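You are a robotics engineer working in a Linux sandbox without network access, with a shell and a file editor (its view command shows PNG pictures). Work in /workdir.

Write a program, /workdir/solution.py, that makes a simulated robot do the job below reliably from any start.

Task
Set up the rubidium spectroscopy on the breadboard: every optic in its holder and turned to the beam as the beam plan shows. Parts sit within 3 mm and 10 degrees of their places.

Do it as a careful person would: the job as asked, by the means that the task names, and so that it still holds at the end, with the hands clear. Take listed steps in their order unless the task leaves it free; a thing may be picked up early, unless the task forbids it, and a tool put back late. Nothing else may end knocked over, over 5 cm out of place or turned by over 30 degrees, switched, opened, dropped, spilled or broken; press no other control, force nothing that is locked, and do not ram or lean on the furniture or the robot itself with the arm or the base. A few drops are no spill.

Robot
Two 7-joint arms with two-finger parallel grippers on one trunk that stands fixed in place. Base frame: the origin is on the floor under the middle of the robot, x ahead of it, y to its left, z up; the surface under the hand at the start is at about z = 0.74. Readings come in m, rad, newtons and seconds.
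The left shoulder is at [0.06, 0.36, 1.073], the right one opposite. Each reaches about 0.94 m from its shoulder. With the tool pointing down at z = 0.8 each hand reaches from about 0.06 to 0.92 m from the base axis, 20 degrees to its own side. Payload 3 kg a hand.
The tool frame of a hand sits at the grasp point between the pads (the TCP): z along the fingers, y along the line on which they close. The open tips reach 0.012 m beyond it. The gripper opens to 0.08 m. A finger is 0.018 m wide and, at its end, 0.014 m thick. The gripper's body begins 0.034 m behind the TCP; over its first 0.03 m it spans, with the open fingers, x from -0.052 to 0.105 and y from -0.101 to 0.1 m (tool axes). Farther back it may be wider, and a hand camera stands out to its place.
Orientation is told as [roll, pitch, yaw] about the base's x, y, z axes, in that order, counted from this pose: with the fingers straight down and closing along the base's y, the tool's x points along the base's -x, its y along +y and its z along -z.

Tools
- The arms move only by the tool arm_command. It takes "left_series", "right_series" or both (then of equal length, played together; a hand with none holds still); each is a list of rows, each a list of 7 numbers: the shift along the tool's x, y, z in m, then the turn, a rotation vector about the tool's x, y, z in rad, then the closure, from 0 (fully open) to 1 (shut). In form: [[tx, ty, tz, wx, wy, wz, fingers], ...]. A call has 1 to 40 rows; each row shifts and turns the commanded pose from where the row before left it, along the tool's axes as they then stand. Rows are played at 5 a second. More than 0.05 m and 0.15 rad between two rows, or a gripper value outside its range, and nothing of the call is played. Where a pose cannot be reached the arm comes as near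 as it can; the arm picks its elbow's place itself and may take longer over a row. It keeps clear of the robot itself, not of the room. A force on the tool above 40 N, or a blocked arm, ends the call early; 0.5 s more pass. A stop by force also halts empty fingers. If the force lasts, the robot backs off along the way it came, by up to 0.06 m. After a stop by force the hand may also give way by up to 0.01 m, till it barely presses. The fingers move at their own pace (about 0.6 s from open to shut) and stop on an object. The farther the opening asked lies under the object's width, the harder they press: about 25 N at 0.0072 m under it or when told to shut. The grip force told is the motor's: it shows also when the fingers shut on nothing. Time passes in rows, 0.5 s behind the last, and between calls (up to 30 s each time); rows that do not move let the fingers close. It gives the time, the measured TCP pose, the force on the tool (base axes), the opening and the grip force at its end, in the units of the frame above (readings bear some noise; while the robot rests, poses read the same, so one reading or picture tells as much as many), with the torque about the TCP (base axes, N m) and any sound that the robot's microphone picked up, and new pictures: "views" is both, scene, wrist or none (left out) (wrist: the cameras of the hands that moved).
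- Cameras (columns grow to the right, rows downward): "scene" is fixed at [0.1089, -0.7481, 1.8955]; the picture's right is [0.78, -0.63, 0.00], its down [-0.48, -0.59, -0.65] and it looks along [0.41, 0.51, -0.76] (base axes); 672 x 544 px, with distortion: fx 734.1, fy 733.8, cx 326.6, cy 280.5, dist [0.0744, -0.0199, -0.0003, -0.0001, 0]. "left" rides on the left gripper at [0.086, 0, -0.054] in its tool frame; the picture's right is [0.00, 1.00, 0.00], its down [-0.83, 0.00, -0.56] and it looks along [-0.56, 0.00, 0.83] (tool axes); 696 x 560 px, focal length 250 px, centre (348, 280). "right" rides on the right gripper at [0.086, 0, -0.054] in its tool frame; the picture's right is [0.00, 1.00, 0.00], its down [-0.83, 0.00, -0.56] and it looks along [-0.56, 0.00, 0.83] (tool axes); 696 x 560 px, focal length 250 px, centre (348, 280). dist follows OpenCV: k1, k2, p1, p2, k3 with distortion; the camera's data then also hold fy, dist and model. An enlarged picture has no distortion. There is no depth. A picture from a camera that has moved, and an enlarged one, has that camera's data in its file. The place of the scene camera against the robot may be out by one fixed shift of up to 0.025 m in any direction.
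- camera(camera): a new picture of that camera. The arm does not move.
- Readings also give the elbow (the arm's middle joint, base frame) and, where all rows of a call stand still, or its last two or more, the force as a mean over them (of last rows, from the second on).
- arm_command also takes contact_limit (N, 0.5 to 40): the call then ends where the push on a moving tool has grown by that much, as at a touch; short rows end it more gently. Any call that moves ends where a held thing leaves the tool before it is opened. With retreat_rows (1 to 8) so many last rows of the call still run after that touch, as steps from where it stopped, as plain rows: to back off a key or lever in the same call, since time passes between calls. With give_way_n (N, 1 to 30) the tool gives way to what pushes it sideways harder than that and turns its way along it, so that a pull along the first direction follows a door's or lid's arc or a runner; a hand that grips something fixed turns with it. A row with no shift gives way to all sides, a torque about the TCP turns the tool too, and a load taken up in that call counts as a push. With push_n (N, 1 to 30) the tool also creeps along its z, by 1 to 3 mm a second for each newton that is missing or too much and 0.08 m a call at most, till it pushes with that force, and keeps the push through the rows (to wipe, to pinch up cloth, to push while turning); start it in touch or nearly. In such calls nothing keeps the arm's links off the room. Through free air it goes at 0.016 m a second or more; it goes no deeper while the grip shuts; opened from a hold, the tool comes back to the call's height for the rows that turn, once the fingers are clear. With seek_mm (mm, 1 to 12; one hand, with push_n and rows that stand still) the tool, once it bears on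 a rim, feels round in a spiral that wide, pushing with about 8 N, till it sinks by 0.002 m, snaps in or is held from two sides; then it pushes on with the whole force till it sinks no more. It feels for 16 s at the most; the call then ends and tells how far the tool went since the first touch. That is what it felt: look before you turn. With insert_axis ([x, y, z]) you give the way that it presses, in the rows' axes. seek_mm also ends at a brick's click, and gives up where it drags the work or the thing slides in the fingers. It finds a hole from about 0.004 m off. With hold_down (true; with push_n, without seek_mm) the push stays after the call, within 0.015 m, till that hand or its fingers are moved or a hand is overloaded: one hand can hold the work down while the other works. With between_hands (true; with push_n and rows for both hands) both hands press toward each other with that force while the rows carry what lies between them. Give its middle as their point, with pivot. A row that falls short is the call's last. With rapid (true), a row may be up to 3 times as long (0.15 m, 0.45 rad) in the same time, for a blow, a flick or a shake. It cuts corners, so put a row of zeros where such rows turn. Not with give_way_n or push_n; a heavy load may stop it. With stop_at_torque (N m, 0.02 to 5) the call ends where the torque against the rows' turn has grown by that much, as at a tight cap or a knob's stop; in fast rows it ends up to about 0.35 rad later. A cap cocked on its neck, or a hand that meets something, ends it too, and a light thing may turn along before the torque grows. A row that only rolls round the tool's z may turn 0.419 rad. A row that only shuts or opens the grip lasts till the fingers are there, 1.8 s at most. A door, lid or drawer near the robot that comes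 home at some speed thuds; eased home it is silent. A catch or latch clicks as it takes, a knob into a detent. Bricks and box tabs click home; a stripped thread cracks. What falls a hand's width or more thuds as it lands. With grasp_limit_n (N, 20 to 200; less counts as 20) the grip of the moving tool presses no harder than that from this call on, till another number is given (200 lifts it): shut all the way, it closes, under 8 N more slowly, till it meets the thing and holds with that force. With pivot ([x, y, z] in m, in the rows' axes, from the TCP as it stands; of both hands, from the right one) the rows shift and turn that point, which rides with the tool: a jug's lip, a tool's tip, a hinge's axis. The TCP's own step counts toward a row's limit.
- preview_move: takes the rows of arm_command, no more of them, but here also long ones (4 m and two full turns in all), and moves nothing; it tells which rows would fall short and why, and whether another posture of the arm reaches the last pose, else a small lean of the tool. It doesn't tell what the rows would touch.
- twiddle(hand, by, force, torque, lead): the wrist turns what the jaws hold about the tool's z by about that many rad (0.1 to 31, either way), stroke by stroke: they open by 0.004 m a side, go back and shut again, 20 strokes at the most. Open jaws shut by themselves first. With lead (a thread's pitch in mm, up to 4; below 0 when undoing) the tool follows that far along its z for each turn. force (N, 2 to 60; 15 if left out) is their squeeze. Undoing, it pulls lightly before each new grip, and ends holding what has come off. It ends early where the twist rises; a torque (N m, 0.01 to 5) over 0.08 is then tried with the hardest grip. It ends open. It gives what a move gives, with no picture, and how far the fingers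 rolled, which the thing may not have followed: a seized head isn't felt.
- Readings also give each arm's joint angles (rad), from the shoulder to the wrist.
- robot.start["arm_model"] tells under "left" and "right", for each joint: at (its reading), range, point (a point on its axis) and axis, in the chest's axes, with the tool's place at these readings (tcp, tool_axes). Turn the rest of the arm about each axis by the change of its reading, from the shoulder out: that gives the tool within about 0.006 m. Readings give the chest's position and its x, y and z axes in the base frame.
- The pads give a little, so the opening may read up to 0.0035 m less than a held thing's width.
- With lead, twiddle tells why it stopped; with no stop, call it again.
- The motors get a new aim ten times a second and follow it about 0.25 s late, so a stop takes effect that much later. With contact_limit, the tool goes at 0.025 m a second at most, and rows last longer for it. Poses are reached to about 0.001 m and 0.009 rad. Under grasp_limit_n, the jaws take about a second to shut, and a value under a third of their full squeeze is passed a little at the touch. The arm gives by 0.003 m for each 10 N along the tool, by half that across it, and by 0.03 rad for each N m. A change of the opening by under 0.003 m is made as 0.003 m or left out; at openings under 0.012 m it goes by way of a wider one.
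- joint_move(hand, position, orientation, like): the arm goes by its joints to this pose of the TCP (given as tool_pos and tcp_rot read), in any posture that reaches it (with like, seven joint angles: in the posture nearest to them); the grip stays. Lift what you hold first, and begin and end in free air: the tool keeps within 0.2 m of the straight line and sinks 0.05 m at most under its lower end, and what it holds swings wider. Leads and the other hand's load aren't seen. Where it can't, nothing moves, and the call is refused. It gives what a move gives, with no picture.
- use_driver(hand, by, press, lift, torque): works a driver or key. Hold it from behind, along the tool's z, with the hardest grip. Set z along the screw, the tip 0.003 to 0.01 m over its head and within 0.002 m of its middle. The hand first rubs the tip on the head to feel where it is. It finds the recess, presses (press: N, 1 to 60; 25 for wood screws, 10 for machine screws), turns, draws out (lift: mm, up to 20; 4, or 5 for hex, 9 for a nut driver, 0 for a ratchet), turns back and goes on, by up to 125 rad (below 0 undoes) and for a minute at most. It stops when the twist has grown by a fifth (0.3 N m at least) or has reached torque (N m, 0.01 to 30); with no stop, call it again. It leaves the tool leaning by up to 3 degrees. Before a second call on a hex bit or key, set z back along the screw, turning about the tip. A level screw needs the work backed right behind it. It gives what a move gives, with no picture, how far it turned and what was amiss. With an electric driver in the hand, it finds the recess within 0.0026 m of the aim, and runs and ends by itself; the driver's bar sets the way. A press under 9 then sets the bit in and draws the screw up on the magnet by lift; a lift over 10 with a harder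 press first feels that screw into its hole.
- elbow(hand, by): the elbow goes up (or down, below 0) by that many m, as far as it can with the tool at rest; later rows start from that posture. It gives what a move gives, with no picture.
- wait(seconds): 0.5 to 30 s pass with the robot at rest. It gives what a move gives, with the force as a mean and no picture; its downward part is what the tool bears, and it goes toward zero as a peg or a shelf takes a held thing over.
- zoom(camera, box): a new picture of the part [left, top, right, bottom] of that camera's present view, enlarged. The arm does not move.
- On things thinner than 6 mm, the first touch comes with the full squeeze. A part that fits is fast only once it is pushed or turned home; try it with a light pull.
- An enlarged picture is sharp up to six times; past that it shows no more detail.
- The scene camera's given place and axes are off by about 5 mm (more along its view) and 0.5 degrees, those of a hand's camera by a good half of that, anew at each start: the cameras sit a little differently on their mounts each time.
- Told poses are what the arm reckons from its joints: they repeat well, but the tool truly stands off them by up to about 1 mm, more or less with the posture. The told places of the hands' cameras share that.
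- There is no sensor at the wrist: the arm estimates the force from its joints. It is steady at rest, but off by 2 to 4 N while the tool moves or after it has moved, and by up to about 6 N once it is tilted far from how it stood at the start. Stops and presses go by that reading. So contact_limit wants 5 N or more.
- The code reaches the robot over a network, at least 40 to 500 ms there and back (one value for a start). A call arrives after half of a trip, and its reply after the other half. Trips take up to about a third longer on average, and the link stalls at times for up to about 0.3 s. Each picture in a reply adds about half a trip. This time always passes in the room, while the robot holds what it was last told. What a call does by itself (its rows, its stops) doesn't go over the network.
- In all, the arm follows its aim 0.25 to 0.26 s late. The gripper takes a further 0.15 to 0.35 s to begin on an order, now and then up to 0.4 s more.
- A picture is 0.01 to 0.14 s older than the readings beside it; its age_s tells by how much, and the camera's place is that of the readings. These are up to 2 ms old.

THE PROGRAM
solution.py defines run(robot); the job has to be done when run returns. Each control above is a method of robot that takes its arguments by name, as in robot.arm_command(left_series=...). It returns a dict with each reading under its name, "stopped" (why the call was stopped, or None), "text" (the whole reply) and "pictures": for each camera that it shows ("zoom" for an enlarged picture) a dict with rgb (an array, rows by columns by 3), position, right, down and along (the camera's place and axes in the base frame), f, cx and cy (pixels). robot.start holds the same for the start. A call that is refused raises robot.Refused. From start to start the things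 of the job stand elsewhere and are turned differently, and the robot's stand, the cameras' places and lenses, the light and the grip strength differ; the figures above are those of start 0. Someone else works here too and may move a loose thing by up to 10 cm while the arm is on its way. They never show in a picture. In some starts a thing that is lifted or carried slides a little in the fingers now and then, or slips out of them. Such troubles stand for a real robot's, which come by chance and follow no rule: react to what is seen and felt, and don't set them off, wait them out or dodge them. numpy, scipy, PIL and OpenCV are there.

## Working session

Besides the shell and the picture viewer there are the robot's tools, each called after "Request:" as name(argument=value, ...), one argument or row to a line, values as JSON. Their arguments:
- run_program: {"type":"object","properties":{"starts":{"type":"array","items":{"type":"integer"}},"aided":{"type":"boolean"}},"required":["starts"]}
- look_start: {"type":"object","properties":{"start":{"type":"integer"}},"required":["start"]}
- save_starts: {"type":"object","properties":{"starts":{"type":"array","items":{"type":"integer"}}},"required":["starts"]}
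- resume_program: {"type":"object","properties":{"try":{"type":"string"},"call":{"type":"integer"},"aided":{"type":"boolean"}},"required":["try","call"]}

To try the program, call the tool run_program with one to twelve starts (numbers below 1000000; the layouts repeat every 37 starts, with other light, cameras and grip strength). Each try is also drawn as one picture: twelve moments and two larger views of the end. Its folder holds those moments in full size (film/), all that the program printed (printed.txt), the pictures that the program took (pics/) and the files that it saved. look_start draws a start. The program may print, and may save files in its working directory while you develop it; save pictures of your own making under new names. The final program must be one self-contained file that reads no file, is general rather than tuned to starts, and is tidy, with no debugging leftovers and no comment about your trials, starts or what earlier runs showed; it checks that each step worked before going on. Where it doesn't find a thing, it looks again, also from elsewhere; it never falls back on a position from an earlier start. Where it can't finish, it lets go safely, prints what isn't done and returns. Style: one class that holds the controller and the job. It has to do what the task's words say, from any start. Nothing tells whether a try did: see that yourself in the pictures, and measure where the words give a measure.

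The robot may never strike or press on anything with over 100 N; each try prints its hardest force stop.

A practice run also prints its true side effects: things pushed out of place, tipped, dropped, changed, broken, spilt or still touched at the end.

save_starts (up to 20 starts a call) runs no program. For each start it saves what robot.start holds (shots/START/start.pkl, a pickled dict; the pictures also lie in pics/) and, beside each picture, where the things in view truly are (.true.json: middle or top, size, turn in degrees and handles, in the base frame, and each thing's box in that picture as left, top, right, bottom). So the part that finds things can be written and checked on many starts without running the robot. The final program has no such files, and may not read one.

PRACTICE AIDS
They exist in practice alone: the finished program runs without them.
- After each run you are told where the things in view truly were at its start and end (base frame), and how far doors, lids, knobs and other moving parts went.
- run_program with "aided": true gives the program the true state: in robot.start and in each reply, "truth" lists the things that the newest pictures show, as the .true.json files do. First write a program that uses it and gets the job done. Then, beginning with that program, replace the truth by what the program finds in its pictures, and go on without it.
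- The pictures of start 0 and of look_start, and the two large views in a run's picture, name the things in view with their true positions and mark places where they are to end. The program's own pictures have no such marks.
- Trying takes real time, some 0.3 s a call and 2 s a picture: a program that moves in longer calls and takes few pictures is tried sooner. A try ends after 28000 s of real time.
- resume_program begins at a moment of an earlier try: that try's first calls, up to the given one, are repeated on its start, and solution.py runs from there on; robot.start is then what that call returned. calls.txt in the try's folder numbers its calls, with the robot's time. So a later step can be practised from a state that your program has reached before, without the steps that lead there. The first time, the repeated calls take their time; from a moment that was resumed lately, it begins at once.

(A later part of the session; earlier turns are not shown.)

```bash
cd /workdir && cat src/c_vision.py
```

```text
# ---------------------------------------------------------------- pictures

def project(view, points):
    """Pixels and depths of base-frame points in a view."""
    local = (points - place(view.pose)) @ axes_of(view.pose)
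    depth = np.maximum(local[..., 2], 1e-3)
    return local[..., :2] / depth[..., None] * view.f + view.centre, depth


def sample(image, pixels, border=0.0):
    flat = pixels.reshape(-1, 2).astype(np.float32)
    grid = np.resize(flat, (len(flat) // 1024 + 1, 1024, 2))
    values = cv2.remap(image, grid, None, cv2.INTER_LINEAR, borderValue=(border,) * 4)
    return values.reshape(-1, *image.shape[2:])[:len(flat)].reshape(pixels.shape[:-1] + image.shape[2:])


def blur(image, sigma):
    return cv2.GaussianBlur(image, (0, 0), sigma)


def paint(canvas, view, pose, solids, value):
    """Draws solids into a canvas of the view's size."""
    for one in solids:
        pixels, depth = project(view, carry(pose, one.corners))
        if depth.min() < 0.01:
            pixels, depth = project(view, carry(pose, np.r_[one.corners, one.edges[:, :3], one.skin[:, :3]]))
        if (depth >= 0.01).sum() > 2:
            cv2.fillConvexPoly(canvas, cv2.convexHull(pixels[depth >= 0.01].round().astype(np.int32)), value)


def develop(picture, mount, blockers):
    """A view from a picture; blockers are the poses and solids of the hand that hides some of it."""
    left, _, right = np.linalg.svd(np.array([picture['right'], picture['down'], picture['along']]).T)
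    told = frame(picture['position'], left @ right)
    rgb = picture['rgb'].astype(np.float32)
    view = Record(told=told, pose=told @ mount, f=picture['f'], centre=np.array([picture['cx'], picture['cy']]) - 0.5,
                  log=blur(np.log(rgb + 14), 0.9), shade=None)
    covered = np.zeros(rgb.shape[:2], np.uint8)
    for pose, solids in blockers:
        paint(covered, view, pose, solids, 1)
    view.open = 1 - cv2.dilate(covered, np.ones((int(view.f / 20),) * 2, np.uint8))
    return view


def shades(view):
    red, green, blue = cv2.split(view.log)
    return np.dstack([(red + green + blue) / 3, red - green, blue - green])


def likeness(shade, tone):
    """How well each pixel agrees with a colour, from 0 to 1."""
    bright, *chroma = TONES[tone]
    strength = np.hypot(*chroma)
    way = np.array(chroma) / strength if strength > 0.25 else np.array([-0.5, 0.87])
    spreads = {'steel': 0.6, 'black': 0.35, 'grey': 0.3, 'silver': 0.35}.get(tone, 0.55), \
        0.11 + 0.2 * strength, 0.06 + 0.1 * strength
    basis = np.array([[1, 0, 0], [0, *way], [0, -way[1], way[0]]]) / np.array(spreads)[:, None]
    apart = cv2.transform(shade, np.c_[basis, -basis @ TONES[tone]])
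    if tone == 'black':
        apart[..., 0] = np.maximum(apart[..., 0], 0)
    return np.exp(-0.5 * cv2.transform(apart * apart, np.ones((1, 3))))


def explain(view, fixtures):
    """Works out a view's colours and where it shows nothing but the bare table, board or stands."""
    label = np.zeros(view.open.shape, np.uint8)
    floors = ('table', 'board', 'white')
    for thing in fixtures:
        if thing.body is not CARD:
            plate = thing.body.solids[0]
            paint(label, view, thing.pose, [plate], 0)
            paint(label, view, thing.pose @ frame(Z * plate.corners[:, 2].max()) @ np.diag([1, 1, 0, 1]), [plate],
                  1 + floors.index(plate.tone))
    for thing in fixtures:
        paint(label, view, thing.pose, thing.body.solids[0 if thing.body is CARD else 1:], 0)
    view.bare = cv2.erode(view.open * (label > 0), np.ones((3, 3), np.uint8))
    apart = shades(view) - np.array([(0, 0, 0)] + [TONES[floor] for floor in floors], np.float32)[label]
    seen = apart[::4, ::4][view.bare[::4, ::4] > 0]
    light = np.median(seen, 0) if len(seen) > 20 else np.median(apart[::4, ::4], (0, 1))
    view.shade = shades(view) - light
    apart -= light
    small, local = apart[::4, ::4], np.zeros_like(apart[::4, ::4])
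    for _ in range(3):
        weight = view.bare[::4, ::4] / (1 + (((small - local) / np.float32([0.25, 0.06, 0.07])) ** 2).sum(2)) ** 2
        for floor in (1, 2, 3):
            own = (label[::4, ::4] == floor)
            share = (weight * own).astype(np.float32)
            sigma = view.f / 50
            local[own] = (blur(small * share[..., None], sigma) / (blur(share, sigma) + 0.003)[..., None])[own]
    apart -= np.repeat(np.repeat(local, 4, 0), 4, 1)[:len(label), :label.shape[1]]
    apart /= np.float32([0.28, 0.06, 0.07])
    view.plain = np.exp(-0.5 * cv2.transform(apart * apart, np.ones((1, 3))))


def evidence(view, kind, others):
    """Maps of how far each pixel speaks for each of an optic's colours, with the other optics masked out."""
    free = view.bare.copy()
    for other in others:
        paint(free, view, other.pose, other.body.solids, 0)
    free = cv2.erode(free, np.ones((2, 2), np.uint8)).astype(np.float32)
    maps = []
    for tone in palette(kind):
        like, vivid = likeness(view.shade, tone), np.hypot(*TONES[tone][1:]) > 0.3 and tone != 'brass'
        maps.append(free * (like - view.plain - 0.05 * float(vivid)) / (like + view.plain + 0.1))
    return Record(pose=view.pose, f=view.f, centre=view.centre, log=view.log, open=view.open, free=free,
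                  maps=np.array(maps))


def shows(view, point, margin=0.015):
    """Is a point in the picture, with some room round it, and not behind the hand?"""
    pixels, depth = project(view, point + margin * np.r_[[[0, 0, 0]], axes_of(view.pose).T[:2], -axes_of(view.pose).T[:2]])
    return depth[0] > 0.03 and sample(view.open, pixels).sum() >= 4


def best_views(views, point, most=6):
    near = [view for view in views if shows(view, point)]
    return sorted(near, key=lambda view: length(place(view.pose) - point) / view.f)[:most]


# ---------------------------------------------------------------- matching models to pictures

SIGHTS = unit(np.array([[np.cos(2.4 * k), np.sin(2.4 * k), np.tan(np.arcsin((k + 0.5) / 100 - 1))] for k in range(200)]))


def palette(kind):
    return sorted(set(SHAPES[kind].tones) - {'glass'})


@lru_cache(None)
def aspects(kind):
    """An optic's visible skin and outline as seen along each of SIGHTS."""
    body, table = SHAPES[kind], []
    skin, owner = (rows[body.tones[body.skin_owner] != 'glass'] for rows in (body.skin, body.skin_owner))
    for sight in SIGHTS:
        eye = body.centre + 0.25 * sight
        area = skin[:, 6] * np.maximum((skin[:, 3:6] * unit(eye - skin[:, :3])).sum(1), 0)
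        front = area > 0
        area[front] *= ~hidden(body, skin[front, :3], owner[front], eye)
        spots = evenly(area, 60)
        points, across, rim = outline(body, eye, 200)
        edges = evenly(rim + 0.3, 60)
        table.append((skin[spots, :3], np.searchsorted(palette(kind), body.tones[owner[spots]]), area.sum(),
                      points[edges], across[edges]))
    spots, tones, area, points, across = map(np.array, zip(*table))
    return Record(spots=spots, tones=tones, area=area / area.mean(), points=points, across=across)


@lru_cache(None)
def resting_ways(kind):
    """The poses, other than upright, in which an optic can lie on a flat top, with its head over the origin."""
    body = SHAPES[kind]
    hull = ConvexHull(body.corners)
    gaps = -(hull.equations[:, :3] @ body.centre + hull.equations[:, 3])
    feet = body.centre + hull.equations[:, :3] * gaps[:, None]
    stable = np.flatnonzero((feet @ hull.equations[:, :3].T + hull.equations[:, 3]).max(1) < 1e-5)
    downs, ways = [] if kind == 'cell' else [-Z], []
    for face in stable[np.argsort(gaps[stable])]:
        down = hull.equations[face, :3]
        twins = [down, down * (-1, -1, 1)] if kind in TWO_WAYS else [down]
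        if all(twin @ other < 0.85 for twin in twins for other in downs):
            downs.append(down)
            ways.append(frame(Z * (gaps[face] - down @ (body.head - body.centre)), swing(down, -Z)) @ frame(-body.head))
    return np.array(ways[:1 if kind == 'cell' else 6])


def rate(kind, poses, clues, reach, excuse=0.7):
    """How well an optic in each pose agrees with the pictures' colours and edges; what can't be seen is excused."""
    seen, total, weight = aspects(kind), np.zeros(len(poses)), 0.0
    for clue in clues:
        eye = carry(inverse(poses), place(clue.pose)) - SHAPES[kind].centre
        sight = (eye @ SIGHTS.T).argmax(1)
        size = np.array(clue.free.shape[::-1])
        pixels = project(clue, carry(poses, seen.spots[sight]))[0].round().astype(int).clip(0, size - 1)
        column, row = np.moveaxis(pixels, -1, 0)
        inside = (row > 0) & (column > 0) & (row < size[1] - 1) & (column < size[0] - 1)
        colour = (clue.maps[seen.tones[sight], row, column] * inside).mean(1) * np.sqrt(seen.area[sight])
        inner, outer = (project(clue, carry(poses, seen.points[sight] + side * reach * seen.across[sight]))[0]
                        for side in (-1, 1))
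        step = ((sample(clue.log, inner) - sample(clue.log, outer)) ** 2).sum(2)
        free = sample(clue.free, inner) * sample(clue.open, outer)
        edge = (free * (step / (step + 0.08) - 0.3)).mean(1) / 0.7
        sharpness = min(clue.f / length(eye).mean(), 1500.0)
        total = total + sharpness * (colour + edge) / 2
        weight = weight + sharpness * (1 - excuse * (1 - free.mean(1)))
    return total / (weight + 500)


def edges_near(view, pixels, normals, spread):
    """How far the picture's edges lie from the pixels along their normals, and how sure that is."""
    reach = int(np.ceil(2.5 * np.median(spread))) + 2
    steps = np.arange(-reach, reach + 1.0)
    profile = sample(view.log, pixels[:, None] + normals[:, None] * steps[:, None], np.nan)
    slope = np.nan_to_num(length(profile[:, 2:] - profile[:, :-2]))
    before, here, after = slope[:, :-2], slope[:, 1:-1], slope[:, 2:]
    peak = (here > before) & (here >= after)
    at = steps[2:-2] + peak * 0.5 * (before - after) / np.minimum(before - 2 * here + after, -1e-6)
    weight = peak * here ** 2 / (here ** 2 + 0.15 ** 2) * np.exp(-0.5 * (at / spread[:, None]) ** 2)
    total = weight.sum(1)
    return (weight * at).sum(1) / (total + 1e-9), total / (total + 0.3) * sample(view.open, pixels)


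def refine(body, pose, views, slack, scales=(2, 2, 1.2, 1.2, 0.7, 0.7, 0.4, 0.4), axes=np.eye(3)):
    """Pulls a body's outline onto the edges in the views. Slack: how far it may shift and turn along the axes."""
    change, pivot, fitted, support = np.zeros(6), carry(pose, body.centre), pose, 0.0
    spring = np.kron(np.eye(2), axes) / np.array(slack)
    for scale in scales:
        stiffness = spring @ spring.T
        pull, trust = -stiffness @ change, []
        for view in views:
            points, across, rim = outline(body, carry(inverse(fitted), place(view.pose)))
            if not len(points):
                continue
            points, across = carry(fitted, points), across @ axes_of(fitted).T
            pixels, depth = project(view, points)
            stride = (project(view, points + across * 1e-4)[0] - pixels) / 1e-4
            offset, sure = edges_near(view, pixels, unit(stride), np.clip(scale * MM * view.f / depth, 0.8, 25))
            sure *= depth > 0.02
            trust.append(sure[sample(view.open, pixels) > 0])
            lever = np.c_[across, np.cross(points - pivot - change[:3], across)]
            weight = sure * np.where(rim, 0.2, 0.1) / (scale * MM + depth / view.f) ** 2
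            stiffness += lever.T @ (lever * weight[:, None])
            pull += lever.T @ (weight * offset / np.maximum(length(stride), 1))
        change += 1.3 * np.linalg.solve(stiffness, pull)
        fitted, trust = nudged(pose, change, pivot), np.concatenate([[0.0], *trust])
        support = trust.mean()
    return fitted, support


def grid_over(xs, ys, z):
    return np.stack(np.broadcast_arrays(xs[:, None], ys, z), -1)


def top_view(views, images, points, least=0.5):
    """The mean of the views' images at the given points."""
    total = count = 0.0
    for view, image in zip(views, images):
        pixels = project(view, points)[0]
        seen = sample(view.open, pixels)
        total, count = total + sample(image, pixels) * seen, count + seen
    return (total / (count + least)).astype(np.float32)


def best_match(picture, points, stencil, turns):
    """The place and turn at which a stencil (x, y and weight of each of its points) best matches a top view."""
    cell, found = length(points[1, 0] - points[0, 0]), []
    half = int(length(stencil[:, :2]).max() / cell) + 1
    for degrees in turns:
        kernel = np.zeros((2 * half + 1,) * 2, np.float32)
        cells = (stencil[:, :2] @ about(Z, degrees)[:2, :2].T / cell).round().astype(int) + half
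        np.add.at(kernel, tuple(cells.T), stencil[:, 2] / np.abs(stencil[:, 2]).sum())
        match = cv2.filter2D(picture, -1, kernel, borderType=cv2.BORDER_CONSTANT)
        found.append((match.max(), degrees, np.unravel_index(match.argmax(), match.shape)))
    score, degrees, index = max(found)
    return frame(points[index], about(Z, degrees)), score


def find_board(views):
    """The board's pose, from the red beam lines drawn on it."""
    points = grid_over(np.arange(0.25, 1.1, 0.002), np.arange(-0.6, 0.6, 0.002), BOARD_TOP)
    redness = [np.clip(view.log[..., 0] - view.log[..., 1:].max(2), 0, 0.4) for view in views]
    red = top_view(views, redness, points)
    lines = np.concatenate([np.linspace(a, b, int(length(np.subtract(a, b)))) for a, b in BEAM_LINES]) * MM
    return best_match(blur(red, 1.5) - blur(red, 5), points, np.c_[lines, np.ones(len(lines))], range(-20, 21))


def find_holes(view, board, reach):
    """The board's threaded holes that a view shows clearly, with their pixels; reach is in millimetres."""
    pixels, depth = project(view, carry(board, HOLES))
    steep = np.abs(unit(carry(board, HOLES) - place(view.pose))[:, 2])
    clear = (sample(cv2.erode(view.open, np.ones((31, 31), np.uint8), borderValue=0), pixels) > 0)
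    half, inner = 2 * reach + 16, 2 * reach
    steps = np.arange(-half, half + 1) * MM / 2
    circle = length(np.moveaxis(np.mgrid[-15:16, -15:16], 0, -1)).round() == 14
    grey, found = view.log.mean(2), []
    for hole in HOLES[clear & (view.f / depth * steep > 500)]:
        patch = sample(grey, project(view, carry(board, hole + grid_over(steps, steps, 0.0)))[0])
        dark = blur(patch, 6) - blur(patch, 2.4)
        i, j = np.add(np.unravel_index(dark[16:-16, 16:-16].argmax(), (2 * inner + 1,) * 2), 16)
        if max(abs(i - half), abs(j - half)) < inner and dark[i, j] > 0.08 \
                and patch[i - 15:i + 16, j - 15:j + 16][circle].std() < 0.11:
            fine = [0.5 * (a - c) / (a - 2 * b + c) for a, b, c in (dark[i - 1:i + 2, j], dark[i, j - 1:j + 2])]
            spot = hole + np.r_[np.add(fine, (i, j)) - half, 0] * MM / 2
            found.append([*hole, *project(view, carry(board, spot))[0]])
    return np.array(found).reshape(-1, 5)


def calibrate(views, board):
    """Corrects the board's pose and the cameras' mounts until the holes agree in all views."""
    def unpack(values):
        mounts = {side: frame(six[:3], turn(six[3:])) for side, six in ((1, values[:6]), (-1, values[6:12]))}
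        for view in views:
            view.pose = view.told @ mounts[view.side]
        return board @ frame([*values[12:14], 0], turn(Z * values[14])), mounts

    def misses(values):
        pose, rows = unpack(values)[0], []
        for view, holes in sightings:
            pixels, depth = project(view, carry(pose, holes[:, :3]))
            rows.append(((pixels - holes[:, 3:]) * depth[:, None] / view.f / MM).ravel())
        return np.concatenate(rows + [values[:12] / 0.008])

    values = np.zeros(15)
    for reach in (11, 7, 4):
        pose = unpack(values)[0]
        sightings = [(view, find_holes(view, pose, reach)) for view in views]
        values = least_squares(misses, values, loss='soft_l1', f_scale=0.3, x_scale=0.001).x
    agreeing = (length(misses(values)[:-12].reshape(-1, 2)) < 1).sum()
    return *unpack(values), agreeing


def outline_stencil(inside, outside):
    """A stencil that is positive in one rectangle and negative in the rest of another (x0, x1, y0, y1)."""
    x, y = np.mgrid[outside[0]:outside[1]:0.002, outside[2]:outside[3]:0.002].reshape(2, -1)
    within = (x > inside[0]) & (x < inside[1]) & (y > inside[2]) & (y < inside[3])
    return np.c_[x, y, np.where(within, 1 / within.sum(), -1 / (~within).sum())]


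def find_furniture(views, board):
    """The stands beside the board and the cards behind it."""
    table = Record(body=TABLE, pose=board)
    for view in views:
        explain(view, [table, Record(body=BOARD, pose=board)])
    whiteness = [np.clip((view.shade[..., 1] + 0.16) / 0.1, 0, 1) * np.clip(view.shade[..., 0] / 0.4 + 1, 0, 1)
                 for view in views]
    found = []
    for side in (1, -1):
        searches = ((STANDS[side], 0.011, (-0.3, 0.25), (0.23, 0.6), (-0.145, 0.145, -0.066, 0.066),
                     (-0.16, 0.16, -0.081, 0.081), range(-40, 41, 2)),
                    (CARD, 0.0, (0.14, 0.5), (-0.1, 0.6), (0, 0.03, -0.21, 0.21),
                     (-0.02, 0.03, -0.23, 0.23), range(-20, 21, 2)))
        for body, height, xs, ys, inside, outside, turns in searches:
            points = place(board) * (1, 1, 0) + grid_over(np.arange(*xs, 0.003), np.sort(side * np.arange(*ys, 0.003)),
                                                          TABLE_TOP + height)
            pose, score = best_match(top_view(views, whiteness, points, 0.01), points,
                                     outline_stencil(inside, outside), turns)
            pose, _ = refine(body, frame(-Z * height) @ pose, views, (0.02, 0.02, 1e-4, 1e-3, 1e-3, 0.1),
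                             (4, 4, 3, 3, 2, 2, 1, 1))
            found.append(Record(body=body, pose=pose, side=side, score=score))
    return found


def top_under(things, points, first_only=False):
    """The height of the highest solid under each point; with first_only, of the plates alone."""
    heights = np.full(len(points), TABLE_TOP)
    for thing in things:
        local = carry(inverse(thing.pose), points)
        for one in thing.body.solids[:1 if first_only else None]:
            low, high = one.corners.min(0), one.corners.max(0)
            over = ((local[:, :2] > low[:2]) & (local[:, :2] < high[:2])).all(1)
            heights[over] = np.maximum(heights[over], thing.pose[2, 3] + high[2])
    return heights


def peaks(score, count):
    found = np.argwhere((score == maximum_filter(score, 7)) & (score > 0.04))
    return found[np.argsort(-score[tuple(found.T)])[:count]]


def hot_spots(kind, clues, xs, ys, count):
    """The places where the pictures show most of an optic's head, or of a post if the head has no colour."""
    tone = 'steel' if kind == 'iris' else SHAPES[kind].tones[0]
    images = [blur(np.maximum(clue.maps[palette(kind).index(tone)], 0), clue.f / 70) for clue in clues]
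    levels = np.arange(0.752, 0.815, 0.012)
    volume = np.array([top_view(clues, images, grid_over(xs, ys, z), 1.0) for z in levels])
    spots = [(xs[i], ys[j], levels[volume[:, i, j].argmax()]) for i, j in peaks(volume.max(0), count)]
    if kind == 'iris':
        spots += [(xs[i], ys[j], 0.8) for i, j in peaks(np.sort(volume, 0)[1:4].mean(0), count)]
    return np.array(spots).reshape(-1, 3)


def improve(kind, pose, clues, spread, reach):
    """A random search for a better pose near the given one."""
    random, spread = np.random.default_rng(0), np.array(spread)
    for shrink in (1, 0.8, 0.6, 0.4):
        changes = random.normal(size=(120, 6)) * spread * shrink
        pivot = carry(pose, SHAPES[kind].centre)
        scores = rate(kind, nudged(pose, changes, pivot), clues, reach)
        pose = nudged(pose, changes[np.argsort(-scores)[:6]].mean(0), pivot)
    return pose


def unrolled(kind, pose):
    """The pose itself; for the cell, whose roll means nothing, the pose with its z on top."""
    if kind != 'cell':
        return pose
    side = unit(np.cross(Z, pose[:3, 0]))
    return frame(place(pose), np.c_[pose[:3, 0], side, np.cross(pose[:3, 0], side)])


def rolled(kind, pose, degrees):
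    """An optic turned about the axis of its head."""
    return pose @ frame(SHAPES[kind].head, about(Y, degrees)) @ frame(-SHAPES[kind].head)


def settle(kind, pose, clues):
    """The best fit near a pose, as a sighting with its score and the share of its outline that edges support."""
    upright = kind != 'cell' and pose[2, 2] > 0.995
    slack = (0.005, 0.005, 0.001, 0.01, 0.01, 0.3) if upright else (0.005, 0.005, 0.005, 0.2, 0.2, 0.3)
    pose, support = refine(SHAPES[kind], pose, clues, slack)
    if kind in ROUND_HEADS and not upright:
        poses = rolled(kind, pose, np.arange(0, 360, 3))
        pose, support = refine(SHAPES[kind], poses[rate(kind, poses, clues, 0.0013, 0).argmax()], clues, slack)
    pose = unrolled(kind, pose)
    return Record(kind=kind, body=SHAPES[kind], pose=pose, support=support,
                  score=rate(kind, pose[None], clues, 0.0013)[0])


def sunk_in(body, pose, things):
    """The share of a body's skin that lies well inside other things, or under the table."""
    points = carry(pose, body.skin[::3, :3])
    inside = points[:, 2] < TABLE_TOP - 0.003
    for thing in things:
        if length(carry(thing.pose, thing.body.centre) - carry(pose, body.centre)) < body.radius + thing.body.radius:
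            planes = thing.body.planes
            inside |= ((planes[..., :3] @ carry(inverse(thing.pose), points).T + planes[..., 3:]).max(1) < -0.002).any(0)
    return inside.mean()


def afloat(body, pose, things):
    """How far a body is from resting on the table or on any of the things."""
    points = carry(pose, body.skin[::2, :3])
    return max((points[:, 2] - top_under(things, points)).min(), 0)


def usual_poses(kind, spot, plates, seats, steps):
    """Groups of poses of an optic with its head near a spot, standing, seated or lying, each with its spread."""
    body, groups = SHAPES[kind], []
    points = spot + grid_over(steps, steps, 0.0).reshape(-1, 3)
    points[:, 2] = top_under(plates, points, True)
    turns = frame(axes=about(Z, np.arange(0, 360, 20)))
    for height in np.unique(points[:, 2].round(4)):
        level = frame(np.c_[points[:, :2], np.full(len(points), height)])
        if kind != 'cell' and spot[2] > 0.77:
            groups.append((level[:, None] @ turns @ frame(-body.head * (1, 1, 0)), (0.002, 0.002, 0, 0, 0, 0.15)))
    for seat in seats:
        near = length((place(seat.pose) - spot)[:2]) < 0.015 + length(body.head[:2])
        if near and (seat.kind == 'cell') == (kind == 'cell'):
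            groups.append((seat.pose @ turns, (0.0005, 0.0005, 0, 0, 0, 0.15)))
    if spot[2] < 0.795:
        groups += [(frame(points[::2])[:, None] @ turns @ way, (0.003, 0.003, 0.003, 0.12, 0.12, 0.15))
                   for way in resting_ways(kind)]
    return groups


def odd_poses(kind, spot, steps):
    """Poses of an optic that has fallen and leans on something, with its head near a spot."""
    turns = frame(axes=Rotation.random(400, random_state=0).as_matrix()) @ frame(-SHAPES[kind].head)
    return [(frame(spot + shift) @ turns, (0.003, 0.003, 0.003, 0.18, 0.18, 0.18))
            for shift in product(0.7 * steps[::2], repeat=3)]


def guesses_among(kind, groups, clues):
    """The likeliest pose of each group, and the likeliest that is turned otherwise."""
    found = []
    for poses, spread in groups:
        poses = poses.reshape(-1, 4, 4)
        scores = rate(kind, poses, clues, 0.003)
        apart = length(turn_of(axes_of(poses) @ axes_of(poses[scores.argmax()]).T)) > 1
        found += [Record(score=scores[index], pose=poses[index], spread=spread)
                  for index in (scores.argmax(), np.where(apart, scores, -1).argmax())]
    return found


def best_sighting(kind, spots, clues, things, poses_at):
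    """The best fit that can be had from the poses near any of the spots; its pose is None if there is none."""
    body, best, steps = SHAPES[kind], Record(score=0.1, pose=None), np.arange(-8, 9, 4) * MM
    for tries in (8, 4):
        guesses = [guess for spot in spots if best_views(clues, spot)
                   for guess in guesses_among(kind, poses_at(spot, steps), best_views(clues, spot, 5))]
        guesses.sort(key=lambda guess: -guess.score)
        for guess in guesses[:tries]:
            near = best_views(clues, carry(guess.pose, body.head))
            if guess.score > 0.5 * guesses[0].score and near:
                sighting = settle(kind, improve(kind, guess.pose, near, guess.spread, 0.002), near)
                sighting.score -= 2 * sunk_in(body, sighting.pose, things) + 15 * afloat(body, sighting.pose, things)
                best = max(best, sighting, key=lambda one: one.score)
        if best.pose is None:
            break
        spots, steps = [carry(best.pose, body.head)], steps / 2
    return best


def search(kind, spots, clues, fixtures, others, seats, strict):
    """The best sighting of an optic near any of the spots, or None; unless strict, also a faint or a leaning one."""
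    plates, things = [thing for thing in fixtures if thing.body is not CARD], [*fixtures, *others]
    best = best_sighting(kind, spots, clues, things, lambda spot, steps: usual_poses(kind, spot, plates, seats, steps))
    if best.score < 0.33 and not strict:
        odd = best_sighting(kind, spots[:4], clues, things, lambda spot, steps: odd_poses(kind, spot, steps))
        if odd.score > max(best.score + 0.04, 0.25):
            return odd
    return best if best.score > (0.33 if strict else 0.2) else None
```

```bash
cd /workdir && cat src/d_grasp.py src/e_job.py
```

```text
# ---------------------------------------------------------------- the hand, its grips and the arm

SIDES = {1: 'left', -1: 'right'}
DOWN = np.diag([-1.0, 1.0, -1.0])
FULL_GAP = 0.08
CLEAR_HEIGHT = 0.865
CAMERA = frame((0.086, 0, -0.054), np.array([Y, unit(np.array([-0.83, 0, -0.56])), unit(np.array([-0.56, 0, 0.83]))]).T)

# The hand in the tool's frame, in millimetres; the fingers are shut.
FINGERS = {side: [box((0, side * 7.25, 3), (18, 14.5, 18), 'hand'),
                  solid([(x, side * y, z) for x in (-10.5, 10.5)
                         for y, z in ((1, -6), (15.5, -6), (27, -24), (27, -34), (6, -34))], 'hand')] for side in SIDES}
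PALM = box((0, 0, -42), (48, 208, 16), 'hand')
HAND = [box((0, 0, -98), (50, 212, 132), 'hand'), box((-40, 0, -61), (30, 38, 46), 'hand'),
        solid([(x, y, z) for y in (-21, 21) for x, z in ((93, -41), (114, -71), (68, -57), (90, -88))], 'hand'),
        box((52, 0, -84), (56, 24, 34), 'hand'), rod((0, 0, -160), Z, 96, 90, 'hand', 12)]



def block_grips(middle, size, dislikes):
    """The grips across a block, along those of its axes for which a dislike is given."""
    return [(middle, (np.array(size) / 2 - 1) * (1 - axis), axis, size @ axis, None, dislike)
            for axis, dislike in zip((X, Y, Z), dislikes)]


# Grips: the middle and half size of the patch that the pads may touch, the closing axis, the width, the axis about
# which the grip may roll, and how little it is liked.
BY_POST = ((0, 0, 21), (0, 0, 16), X, 12.6, Z, 2.5)
RING_GRIPS = (((0, 0, 57), (0, 6, 0), X, 37.5, Y, 0), ((0, 0, 71), (9, 0, 3), Y, 12, None, 1), BY_POST)
GRIPS = {
    'iris': RING_GRIPS, 'blue waveplate': RING_GRIPS, 'yellow waveplate': RING_GRIPS, 'lens': RING_GRIPS,
    'mirror': (*block_grips((0, 3.9, 57), (38, 10, 38), (0, 99, 0.8)), ((0, -0.3, 57), (17, 0, 17), Y, 18.5, None, 2),
               BY_POST),
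    'collimator': (*block_grips((0, 0, 55), (30, 14, 34), (0, 1.2, 1.2)), ((0, -18, 57), (0, 9, 0), X, 16, Y, 1.2),
                   ((0, -5, 57), (3, 0, 3), Y, 45.6, None, 1.2), BY_POST),
    'dump': (((0, 2, 57.3), (0, 12, 0), X, 23, Y, 0), ((0, 2, 57.3), (7, 0, 7), Y, 28, None, 0.8), BY_POST),
    'cube': (*block_grips((0, 0, 42), (34, 34, 8), (0, 0)), *block_grips((0, 0, 57), (20, 20, 20), (1.8, 1.8)), BY_POST),
    'filter': (*block_grips((0, 0, 56), (36, 10, 36), (0, 1.4, 0.8)), BY_POST),
    'photodiode': (*block_grips((0, 4, 58.3), (32, 24, 40.6), (0, 0.8, 1.5)), BY_POST),
    'cell': (((0, 0, 0), (33, 0, 0), Y, 25, X, 0), ((0, 0, 0), (0, 8, 8), X, 69, None, 1.6)),
}
# Where the middle of the patch may lie in the tool's frame (x, z); the room beside each open finger, with its cost.
PAD_SPOTS = np.array([(side * x, 0, z) for x in (0, 3, 5, 7, 9, 12, 15, 19, 23, 27, 31) for side in (1, -1)[:1 + bool(x)]
                      for z in (-3, 0, 3, 6, 8, 10, 12, 14, 17, 20, 23, 26)], float)
FINGER_ROOMS = ((7.5, 0), (4, 0.4), (13, 0.3))


@lru_cache(None)
def approaches(kind):
    """All directions from which the hand can grip an optic, each with the tool's pose in the optic's frame."""
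    found = []
    for middle, half, closing, width, rolling, dislike in GRIPS[kind]:
        angles = np.arange(-90, 90, 15) if rolling is Z else np.arange(-60, 61, 15)
        rolls = np.eye(3)[None] if rolling is None else about(rolling, angles)
        ahead = np.roll(closing, 1)
        plain = np.array([np.c_[np.cross(way * closing, ahead), way * closing, ahead] for way in (1, -1)])
        for axes in (rolls[:, None, None] @ about(closing, np.arange(0, 360, 15))[:, None] @ plain).reshape(-1, 3, 3):
            found.append(Record(pose=frame(np.array(middle) * MM, axes), half=half, width=width * MM, dislike=dislike,
                                holds=None))
    return found


def with_holds(approach, body):
    """Lists the tool's poses, the openings and their costs for an approach: the less the pads touch, the dearer."""
    if approach.holds is None:
        axes = axes_of(approach.pose)
        patch = np.array(list(product(*(np.arange(0.5 - half, half) if half else [0] for half in approach.half))))
        x, _, z = np.moveaxis(patch @ axes + PAD_SPOTS[:, None], -1, 0)
        touch = np.clip(np.minimum(9 - np.abs(x), np.minimum(12 - z, z + 6)) / 4, 0, 1).sum(1)
        touch **= 1 / np.count_nonzero(approach.half)
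        skin = carry(inverse(approach.pose), np.r_[body.skin[:, :3], body.edges[:, :3]])
        x, _, z = np.moveaxis(skin[np.abs(skin[:, 1]) > approach.width / 2 + 0.0022] / MM + PAD_SPOTS[:, None], -1, 0)
        fine = (touch > 4) & ~((np.abs(x) < 12) & (z < 13.5)).any(1)
        costs = approach.dislike + 0.12 * np.maximum(11 - touch, 0) + 0.025 * length(PAD_SPOTS - (0, 0, 3))
        rooms = np.array([room for room in FINGER_ROOMS if approach.width + 2 * room[0] * MM <= FULL_GAP])
        approach.holds = np.repeat(approach.pose @ frame(-PAD_SPOTS[fine] * MM), len(rooms), 0)
        approach.gaps = np.tile(approach.width + 2 * rooms[:, 0] * MM, fine.sum())
        approach.costs = (costs[fine, None] + rooms[:, 1]).ravel()
    return approach


def lattice(one, spacing):
    """Points spread over the surface of a solid."""
    low, high = one.corners.min(0), one.corners.max(0)
    steps = [np.linspace(a, b, int(np.ceil((b - a) / spacing)) + 1) for a, b in zip(low, high)]
    points = np.stack(np.meshgrid(*steps), -1).reshape(-1, 3)
    depth = (points @ one.planes[:, :3].T + one.planes[:, 3]).max(1)
    return np.r_[one.corners, one.edges[::round(spacing / 0.003), :3], points[(depth < 1e-6) & (depth > -0.7 * spacing)]]


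@lru_cache(None)
def hand_points():
    """Points on the hand, each with the side of the finger that it moves with (0 for none), in batches."""
    groups = [(lattice(one, 0.005), side) for side in SIDES for one in FINGERS[side]]
    groups += [(lattice(one, 0.009), 0) for one in HAND]
    points = np.concatenate([np.c_[group, np.tile((1, side), (len(group), 1))] for group, side in groups])
    order = np.argsort(-points[:, 2] + 0.03 * np.random.default_rng(0).normal(size=len(points)))
    return [batch.T.astype(np.float32) for batch in np.split(points[order], [60, 200, 600, 1400])]


MAP_CORNER, MAP_SIZE = (0.1, -0.95), (1200, 1900)


def tops_of(thing, extra):
    """The heights of a thing's solids on the millimetre map, grown by a margin for safety."""
    patches, inward = [], inverse(thing.pose)
    for one in thing.body.solids:
        margin = extra + (0.009 if thing.body is CARD else 0.0023)
        corners = carry(thing.pose, one.corners)[:, :2] - MAP_CORNER
        low = np.clip((corners.min(0) - margin) / MM, 0, MAP_SIZE).astype(int)
        high = np.clip((corners.max(0) + margin) / MM + 1, 0, MAP_SIZE).astype(int)
        x, y = (MAP_CORNER[k] + (np.arange(low[k], high[k]) + 0.5) * MM for k in (0, 1))
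        a, b, c, d = (one.planes @ inward).T[:, :, None, None]
        c = np.where(np.abs(c) < 1e-6, 1e-6, c)
        level = (margin * (1 - 0.5 * np.abs(c)) - a * x[:, None] - b * y - d) / c
        top, bottom = np.where(c > 0, level, np.inf).min(0), np.where(c < 0, level, -np.inf).max(0)
        patches.append((np.s_[low[0]:high[0], low[1]:high[1]], np.where(top > bottom, top, 0).astype(np.float32)))
    return patches


def relief(things, extra=0.0, floor=TABLE_TOP + MM):
    """A map of the highest point over each square millimetre of the bench."""
    heights = np.full(MAP_SIZE, floor + extra / 2, np.float32)
    for thing in things:
        known = thing.__dict__.setdefault('tops', {})
        if extra not in known or known[extra][0] is not thing.pose:
            known[extra] = thing.pose, tops_of(thing, extra)
        for cells, top in known[extra][1]:
            np.maximum(heights[cells], top, out=heights[cells])
    return heights


def above(heights, points):
    """How far each point is above a relief."""
    row, column = (((points[..., k] - MAP_CORNER[k]) / MM).astype(np.int32) for k in (0, 1))
    return points[..., 2] - heights.take(row * MAP_SIZE[1] + column, mode='clip')


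def hand_clear(heights, tools, gaps):
    """For each pose of the tool: can the hand come straight down to it?"""
    clear = np.ones(len(tools), bool)
    spread = np.reshape(gaps, (-1, 1)) / 2 * tools[:, :3, 1]
    moves = np.concatenate([tools[:, :3], spread[..., None]], 2).astype(np.float32)
    for batch in hand_points():
        if clear.any():
            clear[clear] = above(heights, np.swapaxes(moves[clear] @ batch, 1, 2)).min(1) > 0
    return clear


def hand_costs(reliefs, tools, gaps, width):
    """What it costs to open and shut the fingers at each pose: nothing, a little if it is tight, or infinity."""
    costs = np.zeros(len(tools))
    for heights, openings, fine in ((reliefs.with_optic, gaps, np.inf), (reliefs.tight, 0 * gaps + width, np.inf),
                                    (reliefs.roomy, gaps, 0.6)):
        left = np.flatnonzero(np.isfinite(costs))
        costs[left[~hand_clear(heights, tools[left], openings[left])]] += fine
    return costs


def lean_of(axes):
    """The angle between the tool and straight down."""
    return np.arccos(np.clip(-axes[..., 2, 2], -1, 1))


def bearing(arm, tools):
    """Poses as position, lean vector and yaw; the yaw is counted so that the last joint stays in its range."""
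    lean = unit(np.cross(-Z, tools[..., :3, 2])) * lean_of(axes_of(tools))[..., None]
    level = turn(-lean) @ axes_of(tools) @ DOWN
    out = place(tools) - arm.shoulder
    middle = np.arctan2(out[..., 1], out[..., 0]) - arm.side * np.pi / 4
    yaw = middle + (np.arctan2(level[..., 1, 0], level[..., 0, 0]) - middle + np.pi) % (2 * np.pi) - np.pi
    return np.concatenate([place(tools), lean, yaw[..., None]], -1)


def tool_at(bearings):
    return frame(bearings[..., :3], turn(bearings[..., 3:6]) @ turn(bearings[..., 6:] * Z) @ DOWN)


def stretch(arm, tools):
    """Roughly how far the wrist is from the shoulder."""
    out = place(tools) - 0.207 * tools[..., :3, 2] - arm.shoulder
    along = (out * tools[..., :3, 2]).sum(-1)
    return np.hypot(np.sqrt(np.maximum((out ** 2).sum(-1) - along ** 2, 0)) - 0.088, along)


def chain(arm, joints):
    """The joints' points and axes and the tool's pose, for rows of joint angles."""
    pose, points, axes = np.tile(arm.chest, (len(joints), 1, 1)), [], []
    for point, axis, angles in zip(arm.points, arm.axes, (joints - arm.at).T):
        points.append(carry(pose, point))
        axes.append(axes_of(pose) @ axis)
        pose = pose @ frame(point, turn(angles[:, None] * axis)) @ frame(-point)
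    return np.stack(points, 1), np.stack(axes, 1), pose @ arm.tool_at_start


def postures(arm, tools, joints):
    """The joint angles to which the arm comes from the given ones for each pose of the tool, and which get there."""
    joints = np.tile(joints, (len(tools), 1))
    start, goal = bearing(arm, chain(arm, joints[:1])[2]), bearing(arm, tools)
    damping = np.diag([3e-4, 3e-4, 3e-3, 3e-4, 3e-4, 3e-4, 3e-4])
    for share in np.minimum(np.arange(1, 15) / 7, 1):
        aim = tool_at(start + (goal - start) * share)
        points, axes, tool = chain(arm, joints)
        miss = np.c_[place(aim) - place(tool), 0.3 * turn_of(axes_of(aim) @ np.swapaxes(axes_of(tool), 1, 2))]
        lever = np.concatenate([np.cross(axes, place(tool)[:, None] - points), 0.3 * axes], 2)
        step = np.linalg.solve(lever @ np.swapaxes(lever, 1, 2) + damping, lever @ miss[..., None])[..., 0]
        joints = np.clip(joints + step.clip(-0.5, 0.5), *arm.limits.T)
    return joints, length(miss) < 0.0015


def wrist_clear(arm, joints, heights):
    """For each posture: are the wrist and the forearm above the relief?"""
    points, axes, tool = chain(arm, joints)
    wrist, elbow, hinge = points[:, 5], points[:, 3], axes[:, 5]
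    balls = [place(tool) - 0.24 * tool[:, :3, 2]]
    balls += [wrist + (elbow - wrist) * share + side * hinge for share in (0, 0.25, 0.5) for side in (-0.07, 0, 0.07)]
    steps = np.arange(-0.044, 0.045, 0.011)
    ball = grid_over(steps, steps, 0.0).reshape(-1, 3)
    ball[:, 2] = -np.sqrt(0.068 ** 2 - (ball ** 2).sum(1))
    return above(heights, np.stack(balls, 1)[:, :, None] + ball).min((1, 2)) > 0


def strain(arm, tools, heights):
    """How awkward each pose of the tool is for the arm; infinite if out of reach or if the arm would touch."""
    joints, reached = postures(arm, tools, arm.at)
    spare = np.minimum(joints - arm.limits[:, 0], arm.limits[:, 1] - joints).min(1)
    far = np.maximum(stretch(arm, tools) - 0.64, 0) / 0.07
    fine = reached & (spare > 0.08) & (far < 1) & wrist_clear(arm, joints, heights)
    return np.where(fine, 0.8 * far ** 2 + 2 * np.maximum(0.35 - spare, 0), np.inf)


# ---------------------------------------------------------------- the job

LIMITS = (2.2, 3.6, 5.5, 12)
MOST_MOVES, MOVES_EACH, MOST_TOURS = 80, 7, 9
LOW_OPTICS = ('cube', 'cell')
ROWS = (0,) * 4 + (1,) * 7 + (2,) * 3
# Survey stations of the left camera (x, y from the board's middle, yaw); the right camera takes their mirror image.
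STATIONS = ((-0.22, 0.42, 0), (-0.22, 0.12, 0), (0, 0.12, 0), (0, 0.10, 80), (0, 0.42, 0), (0, 0.52, -80), (0, 0.24, -80))
SEARCH_ORDER = ('collimator', 'photodiode', 'yellow waveplate', 'lens', 'cube', 'filter', 'blue waveplate', 'cell',
                'mirror', 'dump', 'iris')


class SpectroscopyBuilder:
    """Drives the two arms and keeps track of what stands where."""

    def __init__(self, robot):
        self.robot, self.readings = robot, robot.start
        self.arms = [self.describe_arm(side) for side in SIDES]
        self.board, self.furniture, self.holders, self.seats = None, [], [], []
        self.parts, self.vouched, self.routes, self.tours = [], [], {}, 0
        self.failed, self.refused = [], []

    # ------------------------------------------------------------ controller

    def describe_arm(self, side):
        name = SIDES[side]
        model = self.readings['arm_model'][name]
        chest = frame(self.readings['chest position'], np.array(self.readings['chest axes']).T)
        arm = Record(side=side, name=name, chest=chest, at=np.array(model['at']), limits=np.array(model['range']),
                     points=np.array(model['point']), axes=unit(np.array(model['axis'])),
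                     tool_at_start=frame(model['tcp'], np.array(model['tool_axes']).T),
                     shoulder=carry(chest, np.array(model['point'][0])),
                     rest=frame((0.33, side * 0.58, 1.1), DOWN), mount=np.eye(4), closure=0.0, load=None, hold=None)
        arm.aim = self.tool(arm)
        arm.lens = inverse(arm.aim) @ develop(self.readings['pictures'][name], arm.mount, []).told
        return arm

    def tool(self, arm):
        axes = Rotation.from_euler('xyz', self.readings[arm.name + '_tcp_rot']).as_matrix() @ DOWN
        return frame(self.readings[arm.name + '_tool_pos'], axes)

    def gap(self, arm):
        return self.readings[arm.name + '_finger_gap']

    @staticmethod
    def rows_through(poses, closure, stride=0.048, twist=0.145):
< truncated lines 280-321 >
...or bow in np.arange(0, 0.2, 0.03):
            span = goal - start
            count = int(max((length(span[:3]) + 3 * bow) / 0.046, length(span[3:]) / 0.135)) + 1
            share = np.arange(1, count + 1)[:, None] / count
            back = bow * np.minimum(1, 4 * np.minimum(share, 1 - share))
            poses = self.lifted(arm, frame(-X * back) @ tool_at(start + span * share))
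            load = carry(poses @ arm.hold, arm.load.body.corners) if arm.load else place(poses)
            if hand_clear(cards, poses[:-1], FULL_GAP * (1 - arm.closure)).all() and above(cards, load).min() > 0:
                break
        return list(poses)

    def rise(self, arm):
        """Straight up, slowly at first, to where the hand and its load clear everything."""
        top = self.lifted(arm, arm.aim)
        climb = top[2, 3] - arm.aim[2, 3]
        if climb < 0.002:
            return True
        slow = [frame(Z * height) @ arm.aim for height in (0.003, 0.008, 0.015, 0.024, 0.036) if height < climb]
        return self.follow(arm, [*slow, top], 0.025)

    def free_hand(self, arm):
        """Rises, and opens the fingers wide unless they hold something."""
        self.rise(arm)
        if arm.closure > 0 and not arm.load:
            self.set_gap(arm, FULL_GAP)

    def travel(self, arm, goal):
        """Up, and over everything to the place above a pose. The other arm makes room first."""
        for other in self.arms:
            if other is not arm and length(place(other.aim) - place(other.rest)) > 0.05:
                self.retire(other)
        return self.rise(arm) and self.follow(arm, self.route(arm, arm.aim, self.lifted(arm, goal)))

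    def retire(self, arm):
        self.rise(arm)
        if not self.follow(arm, self.route(arm, arm.aim, arm.rest)):
            self.untangle(arm)

    def untangle(self, arm):
        """Brings an arm that fell short of its aim back to a plain posture."""
        self.rise(arm)
        self.follow(arm, [frame(Z * max(1.05 - arm.aim[2, 3], 0) - X * 0.05) @ arm.aim])
        try:
            self.readings = self.robot.joint_move(hand=arm.name, position=[float(v) for v in place(arm.rest)],
                                                  orientation=[0.0, 0.0, 0.0], like=[float(v) for v in arm.at])
        except self.robot.Refused:
            pass
        arm.aim = self.tool(arm)

    def in_reach(self, arm, tools):
        """Asks the robot whether the arm can go down to each of the poses in turn."""
        poses = [arm.aim]
        for tool in tools:
            top = self.lifted(arm, tool)
            way = self.route(arm, self.lifted(arm, poses[-1]), top)
            poses += [*way[3::4], top, tool, top]
        try:
            reply = self.robot.preview_move(**{arm.name + '_series': self.rows_through(poses, arm.closure, 1, 1)[:40]})
        except self.robot.Refused:
            return True
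        return 'every row is in reach' in reply['text']

    def come_over(self, arm, tool):
        """Travels to the place above a pose; tells whether the arm, as it then stands, has room to go down to it."""
        if not self.travel(arm, tool):
            return False
        joints = postures(arm, tool[None], self.readings[arm.name + '_joint angles'])[0]
        return wrist_clear(arm, joints, relief([*self.fixtures(), *self.resting()]))[0]

    # ------------------------------------------------------------ looking

    def fixtures(self):
        return [self.board, *self.furniture]

    def resting(self, *but):
        """The optics that are known and not in a hand."""
        but = (*but, *(arm.load for arm in self.arms))
        return [part for part in self.parts if all(part is not other for other in but)]

    def forget(self, *parts):
        self.parts = [part for part in self.parts if all(part is not other for other in parts)]

    def view_of(self, arm, picture):
        tool = develop(picture, arm.mount, []).told @ inverse(arm.lens)
        blockers = [(tool @ frame(Y * side * self.gap(arm) / 2), FINGERS[side]) for side in SIDES] + [(tool, [PALM])]
        view = develop(picture, arm.mount, blockers)
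        view.side, view.tool, view.past_hand = arm.side, tool, view.open
        if arm.load:
            view.open = develop(picture, arm.mount, [*blockers, (tool @ arm.hold, arm.load.body.solids)]).open
        if self.furniture:
            explain(view, [Record(body=TABLE, pose=self.board.pose), *self.fixtures()])
        return view

    def picture(self, arm):
        return self.view_of(arm, self.robot.camera(camera=arm.name)['pictures'][arm.name])

    def close_up(self, arm, points):
        """An enlarged picture that shows the points."""
        first = self.robot.start['pictures'][arm.name]
        size = np.array(first['rgb'].shape[1::-1])
        camera = Record(pose=self.tool(arm) @ arm.lens @ arm.mount, f=first['f'], centre=(first['cx'], first['cy']))
        pixels = project(camera, points)[0]
        half = size / 2 * np.clip((np.ptp(pixels, axis=0) / size).max() * 1.25, 0.3, 0.9)
        middle = np.clip((pixels.min(0) + pixels.max(0)) / 2, half, size - half)
        reply = self.robot.zoom(camera=arm.name, box=[int(v) for v in (*(middle - half), *(middle + half))])
        return self.view_of(arm, reply['pictures']['zoom'])

    def look_at(self, arm, point, eyes, towards):
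        """A picture of a point from a side other than the given eyes', with the hand near the given pose."""
        yaw, ahead, aside = np.array(list(product(np.arange(0, 360, 20), (0.02, 0.07, 0.12, 0.18),
                                                  (-0.1, -0.05, 0, 0.05, 0.1)))).T
        axes = about(Z, yaw) @ DOWN
        offset = np.c_[ahead - place(CAMERA)[0], aside, np.zeros(len(yaw))]
        tools = frame(np.r_[point[:2], CLEAR_HEIGHT + 0.035] + (axes @ offset[..., None])[..., 0], axes)
        sights = unit(place(tools @ CAMERA) - point)
        apart = np.abs(bearing(arm, tools) - bearing(arm, towards))
        cost = 8 * length(place(tools @ CAMERA) - point) + 0.5 * apart[:, 6] + length(apart[:, :3]) + 2 * np.abs(aside)
        for eye in eyes:
            cost += 4 * np.maximum(0.7 - np.arccos(np.clip(sights @ unit(eye - point), -1, 1)), 0)
        heights = relief(self.furniture, 0.01)
        cost += strain(arm, tools, heights) + np.where(hand_clear(heights, tools, FULL_GAP), 0, np.inf)
        if np.isfinite(cost.min()) and not self.travel(arm, tools[cost.argmin()]):
            self.untangle(arm)
        return self.picture(arm)

    def look_round(self, point, count=3):
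        arm, views = min(self.arms, key=lambda arm: length(arm.shoulder - point) - 9 * bool(arm.load)), []
        for _ in range(count):
            views.append(self.look_at(arm, point, [place(view.pose) for view in views], arm.aim))
        return views

    def tour(self, middle, shift=(0, 0)):
        """Pictures of the whole bench from both hands."""
        views, self.tours = [], self.tours + 1
        for arm in self.arms:
            self.free_hand(arm)
            for x, y, yaw in STATIONS:
                axes = about(Z, arm.side * yaw) @ DOWN
                spot = np.r_[middle[:2] + shift + (x, arm.side * y), 1.02] - axes @ place(CAMERA)
                out = (spot - arm.shoulder) * (1, 1, 0)
                if not self.travel(arm, frame(spot - unit(out) * max(length(out) - 0.77, 0), axes)):
                    self.untangle(arm)
                views.append(self.picture(arm))
        return views

    def survey(self):
        """Finds the board, the furniture and the optics, and calibrates the hand cameras on the board's holes."""
        views = [self.view_of(arm, self.robot.start['pictures'][arm.name]) for arm in self.arms]
        board = find_board(views)[0]
        for _ in range(3):
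            views = self.tour(place(board))
            board, mounts, agreeing = calibrate(views, find_board(views)[0])
            if agreeing > 150 and length(place(find_board(views)[0]) - place(board)) < 0.005:
                break
        else:
            raise RuntimeError('the breadboard was not found')
        for arm in self.arms:
            arm.mount = mounts[arm.side]
        self.board = Record(body=BOARD, pose=board)
        self.take_stock(views)

    def take_stock(self, views):
        """Brings everything up to date from the pictures of a tour."""
        self.furnish(find_furniture(views, self.board.pose))
        for view in views:
            explain(view, [Record(body=TABLE, pose=self.board.pose), *self.fixtures()])
        self.update(views, place(self.board.pose), 2.0)

    def missing(self):
        kinds = [kind for kind, *_ in PLAN]
        for part in self.parts:
            kinds.remove(part.kind)
        return sorted(kinds, key=SEARCH_ORDER.index)

    def clues(self, part, views):
        near = best_views(views, carry(part.pose, part.body.head))
        return [evidence(view, part.kind, self.resting(part)) for view in near]

    def doubted(self, part, clues):
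        """Do the pictures speak against an optic being where it is thought to be?"""
        moved = improve(part.kind, part.pose, clues, (0.006, 0.006, 0, 0, 0, 0.3), 0.002)
        here, there = rate(part.kind, np.array([part.pose, moved]), clues, 0.002)
        shift = length(carry(moved, part.body.corners) - carry(part.pose, part.body.corners)).max()
        return here < -0.08 or (there > here + 0.15 and shift > 0.004)

    def refit(self, part, views):
        """Fits an optic anew to the views; tells whether they bear it out."""
        clues = self.clues(part, views)
        sighting = settle(part.kind, part.pose, clues)
        there = sighting.score + sighting.support > 0.33 and not self.doubted(sighting, clues)
        if there:
            part.pose = sighting.pose
        return there

    def update(self, views, point, radius):
        """Fits the optics round a point anew, checks the others and searches for all that are not where they were."""
        gone = []
        for part in self.resting():
            centre, clues = carry(part.pose, part.body.centre), self.clues(part, views)
            if len(clues) > 1 and (not self.refit(part, views) if length((centre - point)[:2]) < radius
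                                   else self.doubted(part, clues)):
                gone.append(part)
        self.forget(*gone)
        for strict in (True, False):
            for kind in self.missing():
                self.find(kind, views, [carry(part.pose, part.body.head) for part in gone if part.kind == kind], strict)

    def find(self, kind, views, hints, strict):
        """Searches the views for one optic of a kind, and notes it."""
        xs = self.board.pose[0, 3] + np.arange(-0.22, 0.36, 0.004)
        ys = self.board.pose[1, 3] + np.arange(-0.62, 0.62, 0.004)
        clues = [evidence(view, kind, self.resting()) for view in views]
        spots = [*hot_spots(kind, clues, xs, ys, {'mirror': 5, 'dump': 8, 'iris': 10}.get(kind, 3)), *hints]
        sighting = search(kind, spots, clues, self.fixtures(), self.resting(), self.seats, strict)
        if sighting:
            sighting.moved, sighting.handy, sighting.stuck = 0, None, None
            self.parts.append(sighting)

    def look_again(self, points, everywhere=False):
        """Looks for the missing and the doubted optics round the points, then if need be on the whole bench."""
        for point in points:
            self.update(self.look_round(point, 4), point, 0.13)
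        for again in (False, True):
            if (self.missing() or (everywhere and not again)) and self.tours < MOST_TOURS:
                self.take_stock(self.tour(place(self.board.pose), (-0.06, 0.05) if self.tours % 2 else (0, 0)))
        self.vouched = [part for part in self.resting()
                        if any(length(carry(part.pose, part.body.centre) - point) < 0.03 for point in points)]

    def surprises(self, views, point, *but):
        """Checks the things round a point in new pictures; gives the places of those that have moved."""
        places = []
        for part in self.resting(*but, *self.vouched):
            centre = carry(part.pose, part.body.centre)
            clues = self.clues(part, views) if length(centre - point) < 0.22 else []
            if clues and self.doubted(part, clues):
                places.append(centre)
        return places

    # ------------------------------------------------------------ planning

    def furnish(self, furniture):
        """Notes the stands and cards, and lists the holders of the plan in its order and the stands' sockets."""
        self.furniture, self.holders = furniture, []
        for (kind, x, y, degrees), row in zip(PLAN, ROWS):
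            pose = self.board.pose @ frame(np.array([x, y, 63 if kind == 'cell' else 6]) * MM, about(Z, degrees))
            self.holders.append(Record(kind=kind, row=row, pose=pose, body=SHAPES[kind],
                                       form=SEATS['cradle' if kind == 'cell' else 'holder']))
        sockets = [Record(kind=None, pose=stand.pose @ frame(np.array([x, y, 11]) * MM), form=SEATS['socket'])
                   for stand in furniture if stand.body is not CARD for x, y in SOCKETS[stand.side]]
        self.seats = self.holders + sockets

    @staticmethod
    def targets(kind, seat, any_turn=False):
        """The poses that an optic may have in a seat."""
        if kind == 'cell':
            turns = (about(Z, [0, 180])[:, None] @ about(X, [0, -15, 15, -30, 30])).reshape(-1, 3, 3)
        else:
            turns = about(Z, np.arange(0, 360, 30) if any_turn else [0, 180] if kind in TWO_WAYS else [0])
        return [Record(pose=seat.pose @ frame(axes=axes), seat=seat, cost=0.5 * (any_turn and bool(seat.kind)))
                for axes in turns]

    @staticmethod
    def is_level(kind, pose):
        return abs(pose[2, 0]) < 0.07 if kind == 'cell' else pose[2, 2] > 0.99

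    def sits_in(self, part, seat):
        return length(place(part.pose) - place(seat.pose)) < 0.003 and self.is_level(part.kind, part.pose)

    def is_placed(self, part, seat):
        along = (inverse(seat.pose) @ part.pose)[0, 0]
        return part.kind == seat.kind and self.sits_in(part, seat) \
            and (abs(along) if part.kind in TWO_WAYS else along) > np.cos(np.radians(5))

    def open_jobs(self):
        """The optics that are not yet in place, each with its holder, in the plan's order."""
        seats = [seat for seat in self.holders if not any(self.is_placed(p, seat) for p in self.parts)]
        loose = [part for part in self.parts if not any(self.is_placed(part, seat) for seat in self.holders)]
        if not (seats and loose):
            return []
        cost = [[length(place(part.pose) - place(seat.pose)) ** 2 - self.sits_in(part, seat) + 100 * (part.kind != seat.kind)
                 for part in loose] for seat in seats]
        return [(loose[j], seats[i]) for i, j in zip(*linear_sum_assignment(cost)) if loose[j].kind == seats[i].kind]
```

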